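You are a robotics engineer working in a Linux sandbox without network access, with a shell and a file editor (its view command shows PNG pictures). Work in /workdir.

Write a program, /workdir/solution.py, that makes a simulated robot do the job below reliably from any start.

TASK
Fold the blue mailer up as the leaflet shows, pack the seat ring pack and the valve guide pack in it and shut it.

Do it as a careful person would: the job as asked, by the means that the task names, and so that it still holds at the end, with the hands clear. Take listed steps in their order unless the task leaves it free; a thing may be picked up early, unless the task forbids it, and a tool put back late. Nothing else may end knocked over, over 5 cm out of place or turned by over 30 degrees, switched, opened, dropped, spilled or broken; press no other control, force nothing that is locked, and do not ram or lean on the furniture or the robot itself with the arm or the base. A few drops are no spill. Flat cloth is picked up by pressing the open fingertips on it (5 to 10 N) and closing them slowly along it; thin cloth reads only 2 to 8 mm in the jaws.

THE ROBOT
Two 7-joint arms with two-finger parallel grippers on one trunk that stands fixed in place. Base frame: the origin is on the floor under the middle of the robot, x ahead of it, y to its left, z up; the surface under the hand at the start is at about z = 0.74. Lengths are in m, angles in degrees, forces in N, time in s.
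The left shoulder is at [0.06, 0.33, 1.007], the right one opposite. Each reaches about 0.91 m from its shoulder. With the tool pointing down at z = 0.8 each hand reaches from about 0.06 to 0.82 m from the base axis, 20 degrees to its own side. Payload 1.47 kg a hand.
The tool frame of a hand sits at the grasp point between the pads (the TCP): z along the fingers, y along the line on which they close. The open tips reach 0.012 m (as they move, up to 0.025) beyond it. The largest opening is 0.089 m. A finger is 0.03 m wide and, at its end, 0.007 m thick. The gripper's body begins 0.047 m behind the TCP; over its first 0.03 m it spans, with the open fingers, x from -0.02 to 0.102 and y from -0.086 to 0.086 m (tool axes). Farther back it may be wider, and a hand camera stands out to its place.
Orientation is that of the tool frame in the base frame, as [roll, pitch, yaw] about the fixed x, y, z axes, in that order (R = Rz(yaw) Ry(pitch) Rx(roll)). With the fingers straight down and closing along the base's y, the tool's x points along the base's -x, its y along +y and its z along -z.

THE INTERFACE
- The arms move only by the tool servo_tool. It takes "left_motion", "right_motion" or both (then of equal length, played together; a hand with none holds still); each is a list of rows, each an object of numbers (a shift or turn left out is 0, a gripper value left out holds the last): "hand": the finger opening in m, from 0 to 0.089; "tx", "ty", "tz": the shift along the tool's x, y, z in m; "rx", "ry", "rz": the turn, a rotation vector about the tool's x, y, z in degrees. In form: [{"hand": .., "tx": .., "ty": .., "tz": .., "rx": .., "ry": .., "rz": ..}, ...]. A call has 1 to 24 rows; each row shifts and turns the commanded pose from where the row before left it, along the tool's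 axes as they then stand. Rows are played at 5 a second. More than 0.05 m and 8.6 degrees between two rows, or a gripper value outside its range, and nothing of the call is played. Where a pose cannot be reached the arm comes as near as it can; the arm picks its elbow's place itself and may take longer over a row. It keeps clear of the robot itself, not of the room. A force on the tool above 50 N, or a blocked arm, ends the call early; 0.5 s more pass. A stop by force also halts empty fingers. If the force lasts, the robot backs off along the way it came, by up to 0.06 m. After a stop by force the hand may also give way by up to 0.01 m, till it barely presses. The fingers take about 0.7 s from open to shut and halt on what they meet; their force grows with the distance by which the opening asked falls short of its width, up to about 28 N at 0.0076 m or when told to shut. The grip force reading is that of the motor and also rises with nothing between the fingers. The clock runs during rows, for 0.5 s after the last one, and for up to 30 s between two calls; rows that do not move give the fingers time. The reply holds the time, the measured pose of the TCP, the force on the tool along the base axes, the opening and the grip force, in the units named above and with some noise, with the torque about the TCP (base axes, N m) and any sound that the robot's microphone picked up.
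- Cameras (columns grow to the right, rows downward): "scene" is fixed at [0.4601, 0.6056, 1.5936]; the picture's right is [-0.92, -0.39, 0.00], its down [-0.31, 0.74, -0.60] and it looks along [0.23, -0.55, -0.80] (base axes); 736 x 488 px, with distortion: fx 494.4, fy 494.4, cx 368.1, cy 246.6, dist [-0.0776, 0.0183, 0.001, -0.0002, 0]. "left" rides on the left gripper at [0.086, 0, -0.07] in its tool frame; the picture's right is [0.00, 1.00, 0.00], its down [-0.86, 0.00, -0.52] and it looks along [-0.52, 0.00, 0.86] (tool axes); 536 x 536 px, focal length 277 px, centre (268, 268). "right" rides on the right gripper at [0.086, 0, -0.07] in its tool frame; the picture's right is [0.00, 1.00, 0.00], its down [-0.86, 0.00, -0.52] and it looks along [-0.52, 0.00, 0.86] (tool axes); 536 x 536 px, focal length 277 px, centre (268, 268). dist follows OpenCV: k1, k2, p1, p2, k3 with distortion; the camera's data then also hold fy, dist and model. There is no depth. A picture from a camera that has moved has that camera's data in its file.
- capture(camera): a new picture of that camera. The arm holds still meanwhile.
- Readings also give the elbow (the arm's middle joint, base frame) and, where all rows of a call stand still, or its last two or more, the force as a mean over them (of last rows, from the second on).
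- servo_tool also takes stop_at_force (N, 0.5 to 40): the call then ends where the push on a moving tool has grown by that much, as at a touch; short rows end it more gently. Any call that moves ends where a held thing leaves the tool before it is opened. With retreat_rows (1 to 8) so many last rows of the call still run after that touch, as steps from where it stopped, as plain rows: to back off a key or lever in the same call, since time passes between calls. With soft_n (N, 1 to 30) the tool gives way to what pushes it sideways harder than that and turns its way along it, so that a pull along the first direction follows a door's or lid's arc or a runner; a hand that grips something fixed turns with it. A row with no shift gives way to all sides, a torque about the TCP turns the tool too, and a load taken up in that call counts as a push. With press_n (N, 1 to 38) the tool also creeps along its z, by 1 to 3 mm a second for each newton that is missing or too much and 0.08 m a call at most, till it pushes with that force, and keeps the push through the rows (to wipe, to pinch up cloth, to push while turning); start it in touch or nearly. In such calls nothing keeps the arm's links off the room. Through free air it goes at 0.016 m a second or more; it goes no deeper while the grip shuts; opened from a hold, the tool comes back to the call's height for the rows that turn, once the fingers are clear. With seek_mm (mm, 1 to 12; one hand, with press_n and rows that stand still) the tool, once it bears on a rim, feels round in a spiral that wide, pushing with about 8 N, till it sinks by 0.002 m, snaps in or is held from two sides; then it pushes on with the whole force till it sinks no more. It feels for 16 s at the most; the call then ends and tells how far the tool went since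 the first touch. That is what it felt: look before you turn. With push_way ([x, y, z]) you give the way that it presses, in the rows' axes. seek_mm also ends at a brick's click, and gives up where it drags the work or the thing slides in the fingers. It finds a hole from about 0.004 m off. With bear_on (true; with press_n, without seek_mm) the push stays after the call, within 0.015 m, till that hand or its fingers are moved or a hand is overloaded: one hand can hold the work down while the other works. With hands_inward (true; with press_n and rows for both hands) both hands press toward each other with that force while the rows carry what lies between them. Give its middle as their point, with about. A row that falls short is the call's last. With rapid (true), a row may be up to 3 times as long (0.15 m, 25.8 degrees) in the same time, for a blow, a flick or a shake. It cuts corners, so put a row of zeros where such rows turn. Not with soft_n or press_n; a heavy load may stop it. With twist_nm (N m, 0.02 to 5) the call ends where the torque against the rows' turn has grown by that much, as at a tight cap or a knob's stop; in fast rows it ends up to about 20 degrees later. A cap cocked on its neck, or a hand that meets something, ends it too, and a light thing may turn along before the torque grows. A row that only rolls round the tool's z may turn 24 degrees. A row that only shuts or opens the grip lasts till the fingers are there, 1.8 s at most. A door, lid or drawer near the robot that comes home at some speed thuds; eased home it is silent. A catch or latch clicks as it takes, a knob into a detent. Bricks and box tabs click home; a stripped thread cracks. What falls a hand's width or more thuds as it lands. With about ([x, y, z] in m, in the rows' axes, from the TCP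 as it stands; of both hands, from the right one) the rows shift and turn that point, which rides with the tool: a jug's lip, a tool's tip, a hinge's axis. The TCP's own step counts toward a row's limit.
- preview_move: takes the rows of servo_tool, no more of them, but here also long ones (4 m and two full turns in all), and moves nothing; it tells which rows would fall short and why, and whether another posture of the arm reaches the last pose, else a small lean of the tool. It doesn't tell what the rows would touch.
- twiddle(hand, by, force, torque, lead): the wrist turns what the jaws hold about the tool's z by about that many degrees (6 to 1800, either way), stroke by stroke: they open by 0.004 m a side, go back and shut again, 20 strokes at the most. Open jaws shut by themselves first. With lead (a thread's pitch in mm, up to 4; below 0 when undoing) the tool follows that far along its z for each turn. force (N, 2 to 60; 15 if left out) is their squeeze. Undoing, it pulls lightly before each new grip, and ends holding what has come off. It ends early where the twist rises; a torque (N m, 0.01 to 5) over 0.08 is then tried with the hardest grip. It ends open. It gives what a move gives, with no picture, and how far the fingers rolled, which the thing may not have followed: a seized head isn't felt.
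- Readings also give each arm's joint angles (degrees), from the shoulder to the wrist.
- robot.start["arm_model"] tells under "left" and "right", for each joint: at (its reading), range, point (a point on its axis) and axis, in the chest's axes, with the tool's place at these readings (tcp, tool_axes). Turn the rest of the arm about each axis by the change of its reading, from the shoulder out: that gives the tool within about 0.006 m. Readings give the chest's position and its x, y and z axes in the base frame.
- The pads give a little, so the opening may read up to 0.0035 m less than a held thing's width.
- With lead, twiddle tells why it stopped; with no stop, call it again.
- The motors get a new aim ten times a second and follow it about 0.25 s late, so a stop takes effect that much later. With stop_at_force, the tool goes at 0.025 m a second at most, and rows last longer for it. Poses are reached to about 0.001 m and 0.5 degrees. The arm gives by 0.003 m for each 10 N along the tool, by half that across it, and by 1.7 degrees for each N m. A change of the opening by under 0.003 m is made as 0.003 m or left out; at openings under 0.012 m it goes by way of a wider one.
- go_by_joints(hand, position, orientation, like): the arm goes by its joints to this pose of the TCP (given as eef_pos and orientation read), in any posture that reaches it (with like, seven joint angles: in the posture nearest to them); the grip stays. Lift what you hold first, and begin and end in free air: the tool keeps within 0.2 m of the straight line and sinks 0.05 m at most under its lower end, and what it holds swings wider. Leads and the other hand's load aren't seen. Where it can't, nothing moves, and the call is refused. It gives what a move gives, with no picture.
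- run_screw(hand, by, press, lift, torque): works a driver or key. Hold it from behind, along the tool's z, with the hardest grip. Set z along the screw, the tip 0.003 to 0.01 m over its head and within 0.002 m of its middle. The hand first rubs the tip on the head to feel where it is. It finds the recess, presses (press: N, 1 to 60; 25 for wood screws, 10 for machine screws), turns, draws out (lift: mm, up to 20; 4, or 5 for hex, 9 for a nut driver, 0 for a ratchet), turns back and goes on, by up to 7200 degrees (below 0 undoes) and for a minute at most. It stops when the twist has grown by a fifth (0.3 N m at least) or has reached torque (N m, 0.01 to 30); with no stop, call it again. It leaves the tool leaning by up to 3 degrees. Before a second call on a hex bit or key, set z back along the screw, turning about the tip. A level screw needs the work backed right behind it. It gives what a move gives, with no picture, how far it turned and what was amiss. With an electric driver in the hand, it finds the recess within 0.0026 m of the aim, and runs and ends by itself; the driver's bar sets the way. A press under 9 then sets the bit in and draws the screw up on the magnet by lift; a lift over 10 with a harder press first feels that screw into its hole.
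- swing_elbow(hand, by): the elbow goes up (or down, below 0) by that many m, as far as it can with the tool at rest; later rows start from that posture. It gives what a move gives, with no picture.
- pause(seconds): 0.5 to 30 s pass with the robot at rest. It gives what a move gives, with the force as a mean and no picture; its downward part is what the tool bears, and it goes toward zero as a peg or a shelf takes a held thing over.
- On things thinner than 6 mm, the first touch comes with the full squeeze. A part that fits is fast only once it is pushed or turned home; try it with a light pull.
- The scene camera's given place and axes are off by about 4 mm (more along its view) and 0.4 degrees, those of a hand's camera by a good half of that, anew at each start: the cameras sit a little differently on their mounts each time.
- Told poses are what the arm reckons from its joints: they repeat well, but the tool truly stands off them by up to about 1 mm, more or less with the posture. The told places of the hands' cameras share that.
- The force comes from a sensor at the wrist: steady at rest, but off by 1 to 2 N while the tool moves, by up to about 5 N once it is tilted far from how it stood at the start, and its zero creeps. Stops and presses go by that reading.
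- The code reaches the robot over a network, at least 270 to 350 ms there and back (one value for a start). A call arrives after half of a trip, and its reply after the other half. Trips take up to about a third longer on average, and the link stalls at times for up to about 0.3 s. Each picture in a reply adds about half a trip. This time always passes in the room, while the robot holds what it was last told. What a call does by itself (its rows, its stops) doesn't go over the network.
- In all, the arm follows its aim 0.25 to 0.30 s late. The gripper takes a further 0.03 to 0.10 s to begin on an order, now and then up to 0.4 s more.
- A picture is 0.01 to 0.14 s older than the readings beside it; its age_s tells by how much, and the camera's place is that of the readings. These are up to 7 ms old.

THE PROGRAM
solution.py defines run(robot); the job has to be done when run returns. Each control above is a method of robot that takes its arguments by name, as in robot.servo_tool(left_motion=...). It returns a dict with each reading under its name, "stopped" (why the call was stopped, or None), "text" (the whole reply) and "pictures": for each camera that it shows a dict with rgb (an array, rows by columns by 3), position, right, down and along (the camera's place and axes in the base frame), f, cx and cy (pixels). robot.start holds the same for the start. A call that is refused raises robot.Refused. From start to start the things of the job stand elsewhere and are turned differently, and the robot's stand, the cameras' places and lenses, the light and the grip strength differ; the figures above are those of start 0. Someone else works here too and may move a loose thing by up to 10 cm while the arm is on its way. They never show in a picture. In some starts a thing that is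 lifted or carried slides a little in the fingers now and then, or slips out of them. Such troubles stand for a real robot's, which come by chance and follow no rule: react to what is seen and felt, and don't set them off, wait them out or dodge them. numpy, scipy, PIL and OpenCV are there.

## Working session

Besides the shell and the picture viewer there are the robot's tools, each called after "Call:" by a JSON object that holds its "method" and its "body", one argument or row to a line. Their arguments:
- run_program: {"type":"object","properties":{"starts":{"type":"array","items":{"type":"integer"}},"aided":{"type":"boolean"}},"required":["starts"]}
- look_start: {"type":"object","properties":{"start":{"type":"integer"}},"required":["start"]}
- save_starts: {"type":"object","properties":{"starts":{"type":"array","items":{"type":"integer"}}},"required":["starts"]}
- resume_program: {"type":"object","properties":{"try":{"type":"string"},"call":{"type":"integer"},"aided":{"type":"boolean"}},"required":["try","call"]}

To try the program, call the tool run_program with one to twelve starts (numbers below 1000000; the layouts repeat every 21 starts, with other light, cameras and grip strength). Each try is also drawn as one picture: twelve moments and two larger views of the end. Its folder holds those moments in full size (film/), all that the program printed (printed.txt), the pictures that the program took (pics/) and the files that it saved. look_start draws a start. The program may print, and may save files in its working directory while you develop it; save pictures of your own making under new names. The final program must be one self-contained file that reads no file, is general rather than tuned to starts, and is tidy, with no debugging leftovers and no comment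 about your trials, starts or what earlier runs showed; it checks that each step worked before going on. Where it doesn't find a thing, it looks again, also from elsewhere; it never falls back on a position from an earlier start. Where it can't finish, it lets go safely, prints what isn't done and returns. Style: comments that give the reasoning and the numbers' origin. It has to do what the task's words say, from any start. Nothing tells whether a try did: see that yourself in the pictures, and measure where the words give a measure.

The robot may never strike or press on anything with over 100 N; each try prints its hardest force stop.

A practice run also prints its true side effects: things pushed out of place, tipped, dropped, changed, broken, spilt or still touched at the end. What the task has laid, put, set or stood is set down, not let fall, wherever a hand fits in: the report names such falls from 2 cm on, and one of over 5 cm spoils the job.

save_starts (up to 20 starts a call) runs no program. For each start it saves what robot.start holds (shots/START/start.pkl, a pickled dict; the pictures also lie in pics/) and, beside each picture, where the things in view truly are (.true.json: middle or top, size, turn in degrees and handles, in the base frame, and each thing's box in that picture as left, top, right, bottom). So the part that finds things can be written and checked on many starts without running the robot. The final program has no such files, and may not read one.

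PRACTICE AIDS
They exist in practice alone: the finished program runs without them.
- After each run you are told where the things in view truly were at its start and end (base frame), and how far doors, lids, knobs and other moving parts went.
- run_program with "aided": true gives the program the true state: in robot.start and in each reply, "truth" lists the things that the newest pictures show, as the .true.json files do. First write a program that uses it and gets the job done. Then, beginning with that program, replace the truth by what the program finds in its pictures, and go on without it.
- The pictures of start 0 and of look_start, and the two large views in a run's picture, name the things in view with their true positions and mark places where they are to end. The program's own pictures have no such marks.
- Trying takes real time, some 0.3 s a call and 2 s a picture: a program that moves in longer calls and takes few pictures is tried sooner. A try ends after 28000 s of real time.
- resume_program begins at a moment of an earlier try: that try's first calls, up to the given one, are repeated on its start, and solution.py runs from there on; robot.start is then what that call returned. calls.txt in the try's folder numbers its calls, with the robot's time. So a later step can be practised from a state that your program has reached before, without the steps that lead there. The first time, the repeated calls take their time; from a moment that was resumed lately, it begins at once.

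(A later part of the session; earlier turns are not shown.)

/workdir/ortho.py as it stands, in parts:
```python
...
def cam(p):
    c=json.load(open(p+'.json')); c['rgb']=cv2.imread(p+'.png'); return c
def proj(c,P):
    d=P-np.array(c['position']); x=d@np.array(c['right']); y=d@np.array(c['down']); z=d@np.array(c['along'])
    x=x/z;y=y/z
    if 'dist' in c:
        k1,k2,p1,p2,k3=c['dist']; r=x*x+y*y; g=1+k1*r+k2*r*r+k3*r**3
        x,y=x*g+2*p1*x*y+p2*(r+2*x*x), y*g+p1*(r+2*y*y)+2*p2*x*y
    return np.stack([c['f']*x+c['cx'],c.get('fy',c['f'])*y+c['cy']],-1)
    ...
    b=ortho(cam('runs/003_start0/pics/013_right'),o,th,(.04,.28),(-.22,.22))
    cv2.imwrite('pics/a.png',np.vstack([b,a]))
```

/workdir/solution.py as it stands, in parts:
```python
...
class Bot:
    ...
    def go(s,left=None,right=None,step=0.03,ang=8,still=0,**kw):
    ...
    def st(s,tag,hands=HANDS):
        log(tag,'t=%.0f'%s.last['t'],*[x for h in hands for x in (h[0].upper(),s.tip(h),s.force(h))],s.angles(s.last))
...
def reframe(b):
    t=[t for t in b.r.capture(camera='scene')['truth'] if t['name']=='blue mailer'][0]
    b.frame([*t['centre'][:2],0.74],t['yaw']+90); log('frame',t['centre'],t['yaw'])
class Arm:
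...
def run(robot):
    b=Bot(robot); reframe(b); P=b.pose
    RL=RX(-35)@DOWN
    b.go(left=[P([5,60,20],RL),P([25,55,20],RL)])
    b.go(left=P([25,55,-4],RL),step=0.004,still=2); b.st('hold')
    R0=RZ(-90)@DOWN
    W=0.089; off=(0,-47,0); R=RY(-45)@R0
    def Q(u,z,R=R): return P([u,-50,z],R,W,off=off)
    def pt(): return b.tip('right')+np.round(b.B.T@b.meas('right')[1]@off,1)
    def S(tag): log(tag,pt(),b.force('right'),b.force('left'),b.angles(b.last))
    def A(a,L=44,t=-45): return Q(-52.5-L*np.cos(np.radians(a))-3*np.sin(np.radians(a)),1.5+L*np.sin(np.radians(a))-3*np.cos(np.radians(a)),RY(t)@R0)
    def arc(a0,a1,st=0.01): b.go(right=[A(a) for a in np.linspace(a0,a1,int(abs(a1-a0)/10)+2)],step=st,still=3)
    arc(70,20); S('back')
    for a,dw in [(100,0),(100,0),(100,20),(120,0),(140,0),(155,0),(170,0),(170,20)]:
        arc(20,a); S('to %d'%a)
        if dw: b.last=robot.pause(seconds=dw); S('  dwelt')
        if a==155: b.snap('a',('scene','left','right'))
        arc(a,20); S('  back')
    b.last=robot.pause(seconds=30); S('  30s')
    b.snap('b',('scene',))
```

Call:
{"method": "resume_program", "body": {
  "try": "runs/015_start0",
  "call": 40,
  "aided": true
}}

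```text
start 0: the program ran to its end; ended at 237 s after 27 calls; force stops 0; side effects: spares mailer is still touched; spares mailer front is still touched; picture: runs/016_start0/film.png
truly, at the start (base frame, m): blue mailer middle [0.588, 0.089, 0.741], turned -86.0 degrees; seat ring pack middle [0.588, 0.367, 0.748], turned -5.0 degrees; blue mailer inside top [0.592, 0.089, 0.743], turned -86.0 degrees; valve guide pack middle [0.574, -0.251, 0.748], turned -126.0 degrees; blue mailer right front ear middle [0.515, -0.02, 0.741], turned to -0.0 degrees (shut 90.0, open 0.0); blue mailer right inner wall middle [0.6, -0.088, 0.741], turned to 0.0 degrees (shut 90.0, open 0.0); blue mailer right wall top middle [0.598, -0.056, 0.741], turned to 0.0 degrees (shut 90.0, open 0.0); blue mailer right outer wall middle [0.595, -0.024, 0.741], turned to -0.0 degrees (shut 90.0, open 0.0); blue mailer front wall middle [0.507, 0.083, 0.741], turned to 0.0 degrees (shut 90.0, open 0.0); blue mailer left front ear middle [0.501, 0.186, 0.741], turned to -0.0 degrees (shut 90.0, open 0.0); blue mailer right back ear middle [0.675, -0.009, 0.741], turned to 0.0 degrees (shut 90.0, open 0.0); blue mailer left wall top middle [0.578, 0.233, 0.741], turned to 0.0 degrees (shut 90.0, open 0.0); blue mailer left inner wall middle [0.576, 0.265, 0.741], turned to 0.0 degrees (shut 90.0, open 0.0); blue mailer left outer wall middle [0.58, 0.201, 0.741], turned to -0.0 degrees (shut 90.0, open 0.0); blue mailer back wall middle [0.669, 0.094, 0.741], turned to -0.0 degrees (shut 90.0, open 0.0); blue mailer right lid wing middle [0.756, 0.007, 0.741], turned to 0.0 degrees (shut 90.0, open 0.0)
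truly, at the end (base frame, m): blue mailer middle [0.476, 0.075, 0.741], turned -81.0 degrees; seat ring pack middle [0.588, 0.367, 0.748], turned -5.0 degrees; blue mailer inside top [0.48, 0.076, 0.743], turned -81.0 degrees; valve guide pack middle [0.574, -0.251, 0.748], turned -126.0 degrees; blue mailer left outer wall middle [0.458, 0.186, 0.742], turned to 0.6 degrees (shut 90.0, open 0.0); blue mailer front wall middle [0.396, 0.062, 0.747], turned to 10.5 degrees (shut 90.0, open 0.0); blue mailer right front ear middle [0.414, -0.039, 0.747], turned to 0.0 degrees (shut 90.0, open 0.0); blue mailer left back ear middle [0.539, 0.189, 0.742], turned to 1.1 degrees (shut 90.0, open 0.0); blue mailer left wall top middle [0.453, 0.218, 0.742], turned to 0.2 degrees (shut 90.0, open 0.0); blue mailer back wall middle [0.557, 0.088, 0.741], turned to 0.0 degrees (shut 90.0, open 0.0); blue mailer left front ear middle [0.381, 0.164, 0.747], turned to 0.0 degrees (shut 90.0, open 0.0); blue mailer left inner wall middle [0.448, 0.25, 0.743], turned to 0.0 degrees (shut 90.0, open 0.0); blue mailer right outer wall middle [0.494, -0.036, 0.742], turned to 0.1 degrees (shut 90.0, open 0.0); blue mailer right wall top middle [0.499, -0.068, 0.742], turned to -0.0 degrees (shut 90.0, open 0.0); blue mailer left lid wing middle [0.621, 0.193, 0.742], turned to 1.2 degrees (shut 90.0, open 0.0); blue mailer lid middle [0.636, 0.101, 0.742], turned to 0.2 degrees (shut 90.0, open 0.0)
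truly, parts that move: blue mailer right front ear turns from 90 (shut) to 0 (open) degrees: -0 at the start, -0 to -0 on the way, 0 at the end; blue mailer right inner wall turns from 90 (shut) to 0 (open) degrees: 0 at the start, 0 to 0 on the way, -0 at the end; blue mailer right wall top turns from 90 (shut) to 0 (open) degrees: 0 at the start, 0 to 0 on the way, -0 at the end; blue mailer right outer wall turns from 90 (shut) to 0 (open) degrees: -0 at the start, -0 to 0.2 on the way, 0.1 at the end; blue mailer front wall turns from 90 (shut) to 0 (open) degrees: 0 at the start, 0 to 79.2 on the way, 10.5 at the end; blue mailer left front ear turns from 90 (shut) to 0 (open) degrees: -0 at the start, -0 to -0 on the way, 0 at the end; blue mailer right back ear turns from 90 (shut) to 0 (open) degrees: 0 at the start, 0 to 0 on the way, 0 at the end; blue mailer left wall top turns from 90 (shut) to 0 (open) degrees: 0 at the start, 0 to 0.2 on the way, 0.2 at the end
```

```bash
cd /workdir; d=$(ls -d runs/* | tail -1); cat $d/log.txt; rm pics/s.png; cp $d/snaps.png pics/s.png
```

```text
frame [0.462, 0.074, 0.741] -83.0
   sync left [-2.8223, 1.3108, -8.088] 0.7283
hold t=93 L [24.9, 54.7, 4.1] [-5.5, 4.9, 20.4] R [-47.9, -47.0, 75.7] [0.0, 1.9, -1.1] base=[12, 1, 1]/-81/0 LBE=1 FW=40 LDW=1
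back [-94.0, -49.9, 13.8] [0.6, 1.4, 0.3] [-5.3, 4.6, 20.2] base=[12, 1, 1]/-81/0 FW=10 LBE=1 LDW=1
to 100 [-46.8, -50.8, 45.1] [-0.4, 1.8, -1.2] [-5.1, 4.4, 19.9] base=[12, 1, 1]/-81/0 LBE=1 FW=24 LDW=1
  back [-93.8, -50.1, 13.5] [1.2, 2.1, 0.4] [-4.8, 4.0, 19.8] base=[12, 1, 1]/-81/0 FW=9 LBE=1 LDW=1
to 100 [-46.5, -50.4, 44.8] [0.0, 1.7, -1.1] [-4.3, 3.7, 19.5] base=[12, 1, 1]/-81/0 LBE=1 FW=23 LDW=1
  back [-93.5, -49.6, 14.0] [0.6, 2.3, 0.1] [-4.2, 3.2, 19.5] base=[12, 1, 1]/-81/0 FW=9 LBE=1 LDW=1
to 100 [-46.3, -50.5, 45.0] [0.2, 1.8, -0.8] [-3.8, 3.2, 19.2] base=[12, 0, 1]/-81/0 LBE=1 FW=22 LDW=1
  dwelt [-46.6, -50.6, 45.2] [0.2, 1.8, -0.8] [-2.9, 2.4, 18.5] base=[13, -1, 1]/-81/0 LBE=1 FW=22 LDW=1
  back [-93.3, -49.7, 13.9] [1.1, 2.0, -0.1] [-2.8, 2.2, 18.4] base=[13, -1, 1]/-81/0 FW=9 LBE=1 LDW=1
to 120 [-31.9, -50.4, 41.0] [0.3, 1.7, -1.0] [-2.6, 1.9, 18.5] base=[13, -1, 1]/-81/0 LBE=1 FW=21 LDW=1
  back [-94.0, -50.4, 13.8] [0.3, 1.6, -0.1] [-2.6, 1.9, 18.4] base=[13, -1, 1]/-81/0 FW=10 LBE=1 LDW=1
to 140 [-19.2, -50.1, 32.0] [0.5, 1.9, -1.0] [-2.5, 1.8, 17.9] base=[13, -1, 1]/-81/0 LBE=1 FW=21
  back [-93.9, -49.8, 13.4] [0.2, 2.3, -0.2] [-2.2, 2.0, 18.2] base=[13, -1, 1]/-81/0 FW=10 LBE=1 LDW=1
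to 155 [-12.4, -50.3, 23.0] [0.1, 1.8, -0.9] [-2.1, 1.7, 18.0] base=[13, -1, 1]/-81/0 LBE=1 FW=21
snap a scene base=[13, -1, 1]/-81/0 LBE=1 FW=21
snap a left base=[13, -1, 1]/-81/0 LBE=1 FW=21
snap a right base=[13, -1, 1]/-81/0 LBE=1 FW=21
  back [-93.8, -50.1, 13.2] [0.5, 2.4, -0.4] [-1.7, 1.5, 17.9] base=[13, -1, 1]/-81/0 FW=9 LBE=1 LDW=1
to 170 [-8.0, -50.7, 12.2] [0.5, 2.3, -0.8] [-1.8, 1.3, 17.8] base=[13, -1, 1]/-81/0 LBE=1 FW=21
  back [-93.9, -49.5, 13.9] [0.2, 1.5, -0.1] [-1.5, 1.3, 17.8] base=[13, -1, 1]/-81/0 FW=10 LBE=1 LDW=1
to 170 [-8.5, -50.0, 11.9] [0.5, 1.9, -0.8] [-1.2, 1.0, 17.5] base=[14, -1, 1]/-81/0 LBE=1 FW=31
  dwelt [-8.4, -50.0, 12.0] [0.3, 1.9, -0.9] [-1.0, 1.0, 17.6] base=[14, -1, 1]/-81/0 LBE=1 FW=31
  back [-93.7, -50.1, 13.6] [0.6, 2.4, -0.4] [-0.9, 0.9, 17.4] base=[14, -1, 1]/-81/0 FW=10 LBE=1 LDW=1
  30s [-93.6, -50.2, 13.6] [0.5, 2.2, -0.4] [-0.6, 0.7, 17.3] base=[14, -1, 1]/-81/0 FW=10 LBE=1 LDW=1
snap b scene base=[14, -1, 1]/-81/0 FW=10 LBE=1 LDW=1
```

View /workdir/pics/s.png

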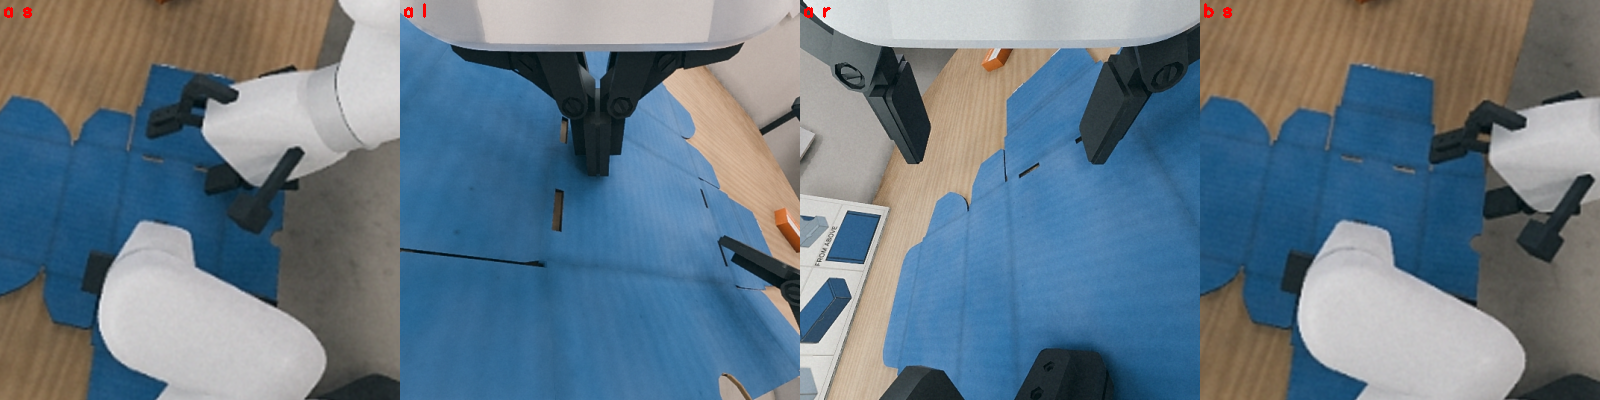

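```bash
cd /workdir; python3 - <<'E'
s=open('solution.py').read()
s=s.replace("""    b.go(left=[P([5,60,20],RL),P([25,55,20],RL)])
    b.go(left=P([25,55,-4],RL),step=0.004,still=2); b.st('hold')
""","")
s=s.replace("""    arc(70,20); S('back')
""","""    arc(60,15); S('back')
    b.go(left=[P([5,60,20],RL),P([25,55,20],RL)]); reframe(b)
    b.go(left=P([25,55,-4],RL),step=0.004,still=2); b.st('hold')
""")
s=s.replace("        arc(20,a); S","        reframe(b); arc(20,a); S")
open('solution.py','w').write(s)
E
```

```text
(no output)
```

Call:
{"method": "resume_program", "body": {
  "try": "runs/015_start0",
  "call": 40,
  "aided": true
}}

```text
start 0: the program ran to its end; ended at 241 s after 36 calls; force stops 1, the hardest at 50 N; side effects: spares mailer is still touched; picture: runs/017_start0/film.png
truly, at the start (base frame, m): blue mailer middle [0.588, 0.089, 0.741], turned -86.0 degrees; seat ring pack middle [0.588, 0.367, 0.748], turned -5.0 degrees; blue mailer inside top [0.592, 0.089, 0.743], turned -86.0 degrees; valve guide pack middle [0.574, -0.251, 0.748], turned -126.0 degrees; blue mailer right front ear middle [0.515, -0.02, 0.741], turned to -0.0 degrees (shut 90.0, open 0.0); blue mailer right inner wall middle [0.6, -0.088, 0.741], turned to 0.0 degrees (shut 90.0, open 0.0); blue mailer right wall top middle [0.598, -0.056, 0.741], turned to 0.0 degrees (shut 90.0, open 0.0); blue mailer right outer wall middle [0.595, -0.024, 0.741], turned to -0.0 degrees (shut 90.0, open 0.0); blue mailer front wall middle [0.507, 0.083, 0.741], turned to 0.0 degrees (shut 90.0, open 0.0); blue mailer left front ear middle [0.501, 0.186, 0.741], turned to -0.0 degrees (shut 90.0, open 0.0); blue mailer right back ear middle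 [0.675, -0.009, 0.741], turned to 0.0 degrees (shut 90.0, open 0.0); blue mailer left wall top middle [0.578, 0.233, 0.741], turned to 0.0 degrees (shut 90.0, open 0.0); blue mailer left inner wall middle [0.576, 0.265, 0.741], turned to 0.0 degrees (shut 90.0, open 0.0); blue mailer left outer wall middle [0.58, 0.201, 0.741], turned to -0.0 degrees (shut 90.0, open 0.0); blue mailer back wall middle [0.669, 0.094, 0.741], turned to -0.0 degrees (shut 90.0, open 0.0); blue mailer right lid wing middle [0.756, 0.007, 0.741], turned to 0.0 degrees (shut 90.0, open 0.0)
truly, at the end (base frame, m): blue mailer middle [0.505, 0.076, 0.741], turned -62.0 degrees; seat ring pack middle [0.588, 0.367, 0.748], turned -5.0 degrees; blue mailer inside top [0.509, 0.078, 0.743], turned -62.0 degrees; valve guide pack middle [0.574, -0.251, 0.748], turned -126.0 degrees; blue mailer left outer wall middle [0.453, 0.176, 0.742], turned to 0.4 degrees (shut 90.0, open 0.0); blue mailer front wall middle [0.455, 0.05, 0.77], turned to 81.7 degrees (shut 90.0, open 0.0); blue mailer left front ear middle [0.407, 0.14, 0.769], turned to -1.1 degrees (shut 90.0, open 0.0); blue mailer left wall top middle [0.437, 0.204, 0.742], turned to -0.1 degrees (shut 90.0, open 0.0); blue mailer right front ear middle [0.503, -0.041, 0.769], turned to -1.1 degrees (shut 90.0, open 0.0); blue mailer left back ear middle [0.528, 0.205, 0.742], turned to 1.2 degrees (shut 90.0, open 0.0); blue mailer back wall middle [0.577, 0.114, 0.742], turned to 0.1 degrees (shut 90.0, open 0.0); blue mailer left inner wall middle [0.423, 0.232, 0.742], turned to -0.1 degrees (shut 90.0, open 0.0); blue mailer right outer wall middle [0.558, -0.023, 0.742], turned to 0.5 degrees (shut 90.0, open 0.0); blue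 mailer right wall top middle [0.573, -0.052, 0.742], turned to -0.1 degrees (shut 90.0, open 0.0); blue mailer left lid wing middle [0.605, 0.234, 0.742], turned to 0.8 degrees (shut 90.0, open 0.0); blue mailer lid middle [0.648, 0.152, 0.742], turned to -0.1 degrees (shut 90.0, open 0.0)
truly, parts that move: blue mailer right front ear turns from 90 (shut) to 0 (open) degrees: -0 at the start, -6.4 to -0 on the way, -1.1 at the end; blue mailer right inner wall turns from 90 (shut) to 0 (open) degrees: 0 at the start, -0.1 to 0 on the way, -0.1 at the end; blue mailer right wall top turns from 90 (shut) to 0 (open) degrees: 0 at the start, -0.1 to 0 on the way, -0.1 at the end; blue mailer right outer wall turns from 90 (shut) to 0 (open) degrees: -0 at the start, -0 to 0.6 on the way, 0.5 at the end; blue mailer front wall turns from 90 (shut) to 0 (open) degrees: 0 at the start, 0 to 137.9 on the way, 81.7 at the end; blue mailer left front ear turns from 90 (shut) to 0 (open) degrees: -0 at the start, -6.4 to -0 on the way, -1.1 at the end; blue mailer right back ear turns from 90 (shut) to 0 (open) degrees: 0 at the start, 0 to 0.6 on the way, 0.6 at the end; blue mailer left wall top turns from 90 (shut) to 0 (open) degrees: 0 at the start, -0.1 to 0 on the way, -0.1 at the end
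```

```bash
cd /workdir; d=$(ls -d runs/* | tail -1); grep -v frame $d/log.txt | sed 's/L[A-Z][A-Z]=1//g'; rm pics/s.png; cp $d/snaps.png pics/s.png
```

```text
back [-94.7, -49.8, 9.0] [-0.1, 1.7, -1.0] [0.4, 0.6, 18.3] base=[0, 0, 1]/-83/0 FW=40  
   sync left [-3.0223, 1.1108, -8.188] 0.6785
hold t=96 L [25.5, 54.7, 4.2] [-5.2, 5.0, 20.6] R [-59.8, -51.2, 42.4] [0.1, 2.2, -1.1] base=[1, -1, 1]/-83/0 FW=40  
to 100 [-47.6, -50.6, 45.0] [-3.1, -0.0, -0.9] [-3.5, 3.0, 19.3] base=[3, -1, 1]/-82/0  FW=94 
  back [-93.6, -50.4, 13.0] [0.0, 1.8, -1.3] [-3.2, 2.8, 19.2] base=[3, -1, 1]/-82/0 FW=48  
to 100 [-47.7, -51.3, 44.7] [-3.0, 1.3, -1.6] [-2.1, 1.9, 18.4] base=[1, 0, 1]/-81/0  FW=96 
  back [-93.7, -50.5, 13.3] [0.3, 1.8, -0.8] [-1.6, 1.7, 18.1] base=[1, 0, 1]/-81/0 FW=52 
to 100 [-47.9, -51.0, 44.7] [-2.9, 1.6, -2.0] [-1.4, 1.0, 17.8] base=[1, 0, 1]/-80/0  FW=96
  dwelt [-47.5, -51.2, 44.8] [-2.3, 0.5, -1.4] [-0.6, 1.0, 17.5] base=[2, 0, 1]/-80/0  FW=96
  back [-93.9, -50.2, 13.1] [0.4, 1.8, -1.2] [-0.4, 0.9, 17.7] base=[2, 0, 1]/-80/0 FW=56 
to 120 [-33.2, -50.8, 40.5] [-3.1, 0.9, -0.8] [-0.2, 0.6, 17.3] base=[1, -1, 1]/-80/0  FW=117
  back [-94.1, -50.5, 13.3] [0.3, 1.9, -0.7] [0.0, 0.6, 17.3] base=[1, -1, 1]/-80/0 FW=63 
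to 140 [-21.2, -50.4, 32.4] [-4.2, 1.0, 2.1] [0.2, 0.5, 17.1] base=[0, 0, 1]/-79/0 LFE=-3  FW=136 RFE=-3
  back [-94.1, -50.1, 13.1] [0.3, 2.0, -0.7] [0.4, 0.6, 17.4] base=[0, 0, 1]/-79/0 FW=72 RFE=-1  LFE=-1
   ! stops so far: 1, the hardest at 50 N | stopped in row 16 (left hand): the force on the tool passed its limit at 50 N (the readings are from after the stop); the commanded pose is now the measured one
to 155 [-17.8, -49.2, 29.2] [-0.9, 2.4, 1.5] [-1.7, 2.6, 5.1] base=[6, 0, 1]/-77/0  FW=132
snap a scene base=[6, 0, 1]/-77/0  FW=131
snap a left base=[6, 0, 1]/-77/0  FW=131
snap a right base=[6, 0, 1]/-77/0  FW=131
   ! stops so far: 1, the hardest at 50 N
  back [-95.2, -50.9, 12.2] [0.6, 1.9, -1.0] [-0.7, 0.3, 2.7] base=[6, 0, 1]/-77/0 FW=75 
   ! stops so far: 1, the hardest at 50 N
to 170 [-9.8, -50.1, 12.7] [-1.9, 2.5, 4.1] [-0.5, 2.3, 3.5] base=[18, -3, 1]/-69/0 LFE=-4 FW=136 RFE=-4 
   ! stops so far: 1, the hardest at 50 N
  back [-95.4, -50.5, 12.8] [0.4, 1.9, -0.8] [-0.1, 1.6, 3.1] base=[18, -3, 1]/-69/0 FW=78  LFE=-1 RFE=-1
   ! stops so far: 1, the hardest at 50 N
to 170 [-11.3, -49.1, 12.5] [-3.5, 1.8, 5.2] [0.9, 0.8, 3.2] base=[13, -3, 1]/-62/0 LFE=-6 FW=138 RFE=-6 
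  dwelt [-11.0, -49.3, 12.5] [-2.8, 1.8, 5.1] [1.1, 0.4, 3.0] base=[13, -3, 1]/-62/0 LFE=-6 FW=138 RFE=-6 
   ! stops so far: 1, the hardest at 50 N
  back [-95.0, -50.8, 12.7] [0.4, 2.0, -0.7] [0.9, 0.6, 3.1] base=[13, -3, 1]/-62/0 FW=82 LFE=-1 RFE=-1 
  30s [-95.0, -50.8, 12.8] [0.4, 2.0, -0.4] [0.7, 0.7, 3.2] base=[13, -3, 1]/-62/0 FW=82 LFE=-1 RFE=-1 
snap b scene base=[13, -3, 1]/-62/0 FW=82 LFE=-1 RFE=-1 
```

```bash
cd /workdir; cat > prof.py <<'E'
from ortho import *
from scipy.spatial.transform import Rotation as Rot
import glob
def plane(c,o,ax,ay,xr,yr,s):
    x=np.arange(xr[0],xr[1],1/s);y=np.arange(yr[0],yr[1],1/s);X,Y=np.meshgrid(x,y)
    P=np.array(o)+(X[...,None]*np.array(ax)+Y[...,None]*np.array(ay))/1000
    q=proj(c,P).astype(np.float32); im=cv2.remap(c['rgb'],q[...,0]-.5,q[...,1]-.5,cv2.INTER_CUBIC)
    im=(255*(im/255.)**0.55).astype(np.uint8); ov=im.copy()
    g=10 if s>3 else 20
    for k in range(-400,400,g):
        cv2.line(ov,(0,int((k-yr[0])*s)),(5000,int((k-yr[0])*s)),(0,255,255),1);cv2.line(ov,(int((k-xr[0])*s),0),(int((k-xr[0])*s),5000),(0,255,255),1)
    im=cv2.addWeighted(im,.8,ov,.2,0)
    for k in range(-400,400,2*g):
        cv2.putText(im,str(k),(0,int((k-yr[0])*s)),0,.4,(0,0,255));cv2.putText(im,str(k),(int((k-xr[0])*s),10),0,.4,(0,0,255))
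    return im
g=sorted(glob.glob('runs/005_start0/pics/*right.png'))[1:]
poses=json.load(open('runs/005_start0/poses.json'))
out=[]
for i in (1,4):
    c=cam(g[i][:-4]); R=Rot.from_euler('xyz',poses[i][1],degrees=True).as_matrix(); p=np.array(poses[i][0])
    out.append(plane(c,p+R[:,0]*0.015,R[:,1],R[:,2],(-70,70),(-60,30),5.5))
f=sorted(glob.glob('runs/005_start0/pics/*left.png'))[1:]
o2=[]
for i,ax in ((1,0),(2,1),(5,1)):
    c=cam(f[i][:-4]); R=Rot.from_euler('xyz',poses[i][1],degrees=True).as_matrix(); p=np.array(poses[i][0])
    o2.append(plane(c,p,R[:,ax],R[:,2],(-115,115),(-200,30),2.2))
a=np.hstack(out);b=np.hstack(o2); w=max(a.shape[1],b.shape[1])
cv2.imwrite('pics/a.png',np.vstack([np.pad(x,((0,0),(0,w-x.shape[1]),(0,0))) for x in (a,b)]))
E
python3 prof.py
```

```text
(no output)
```

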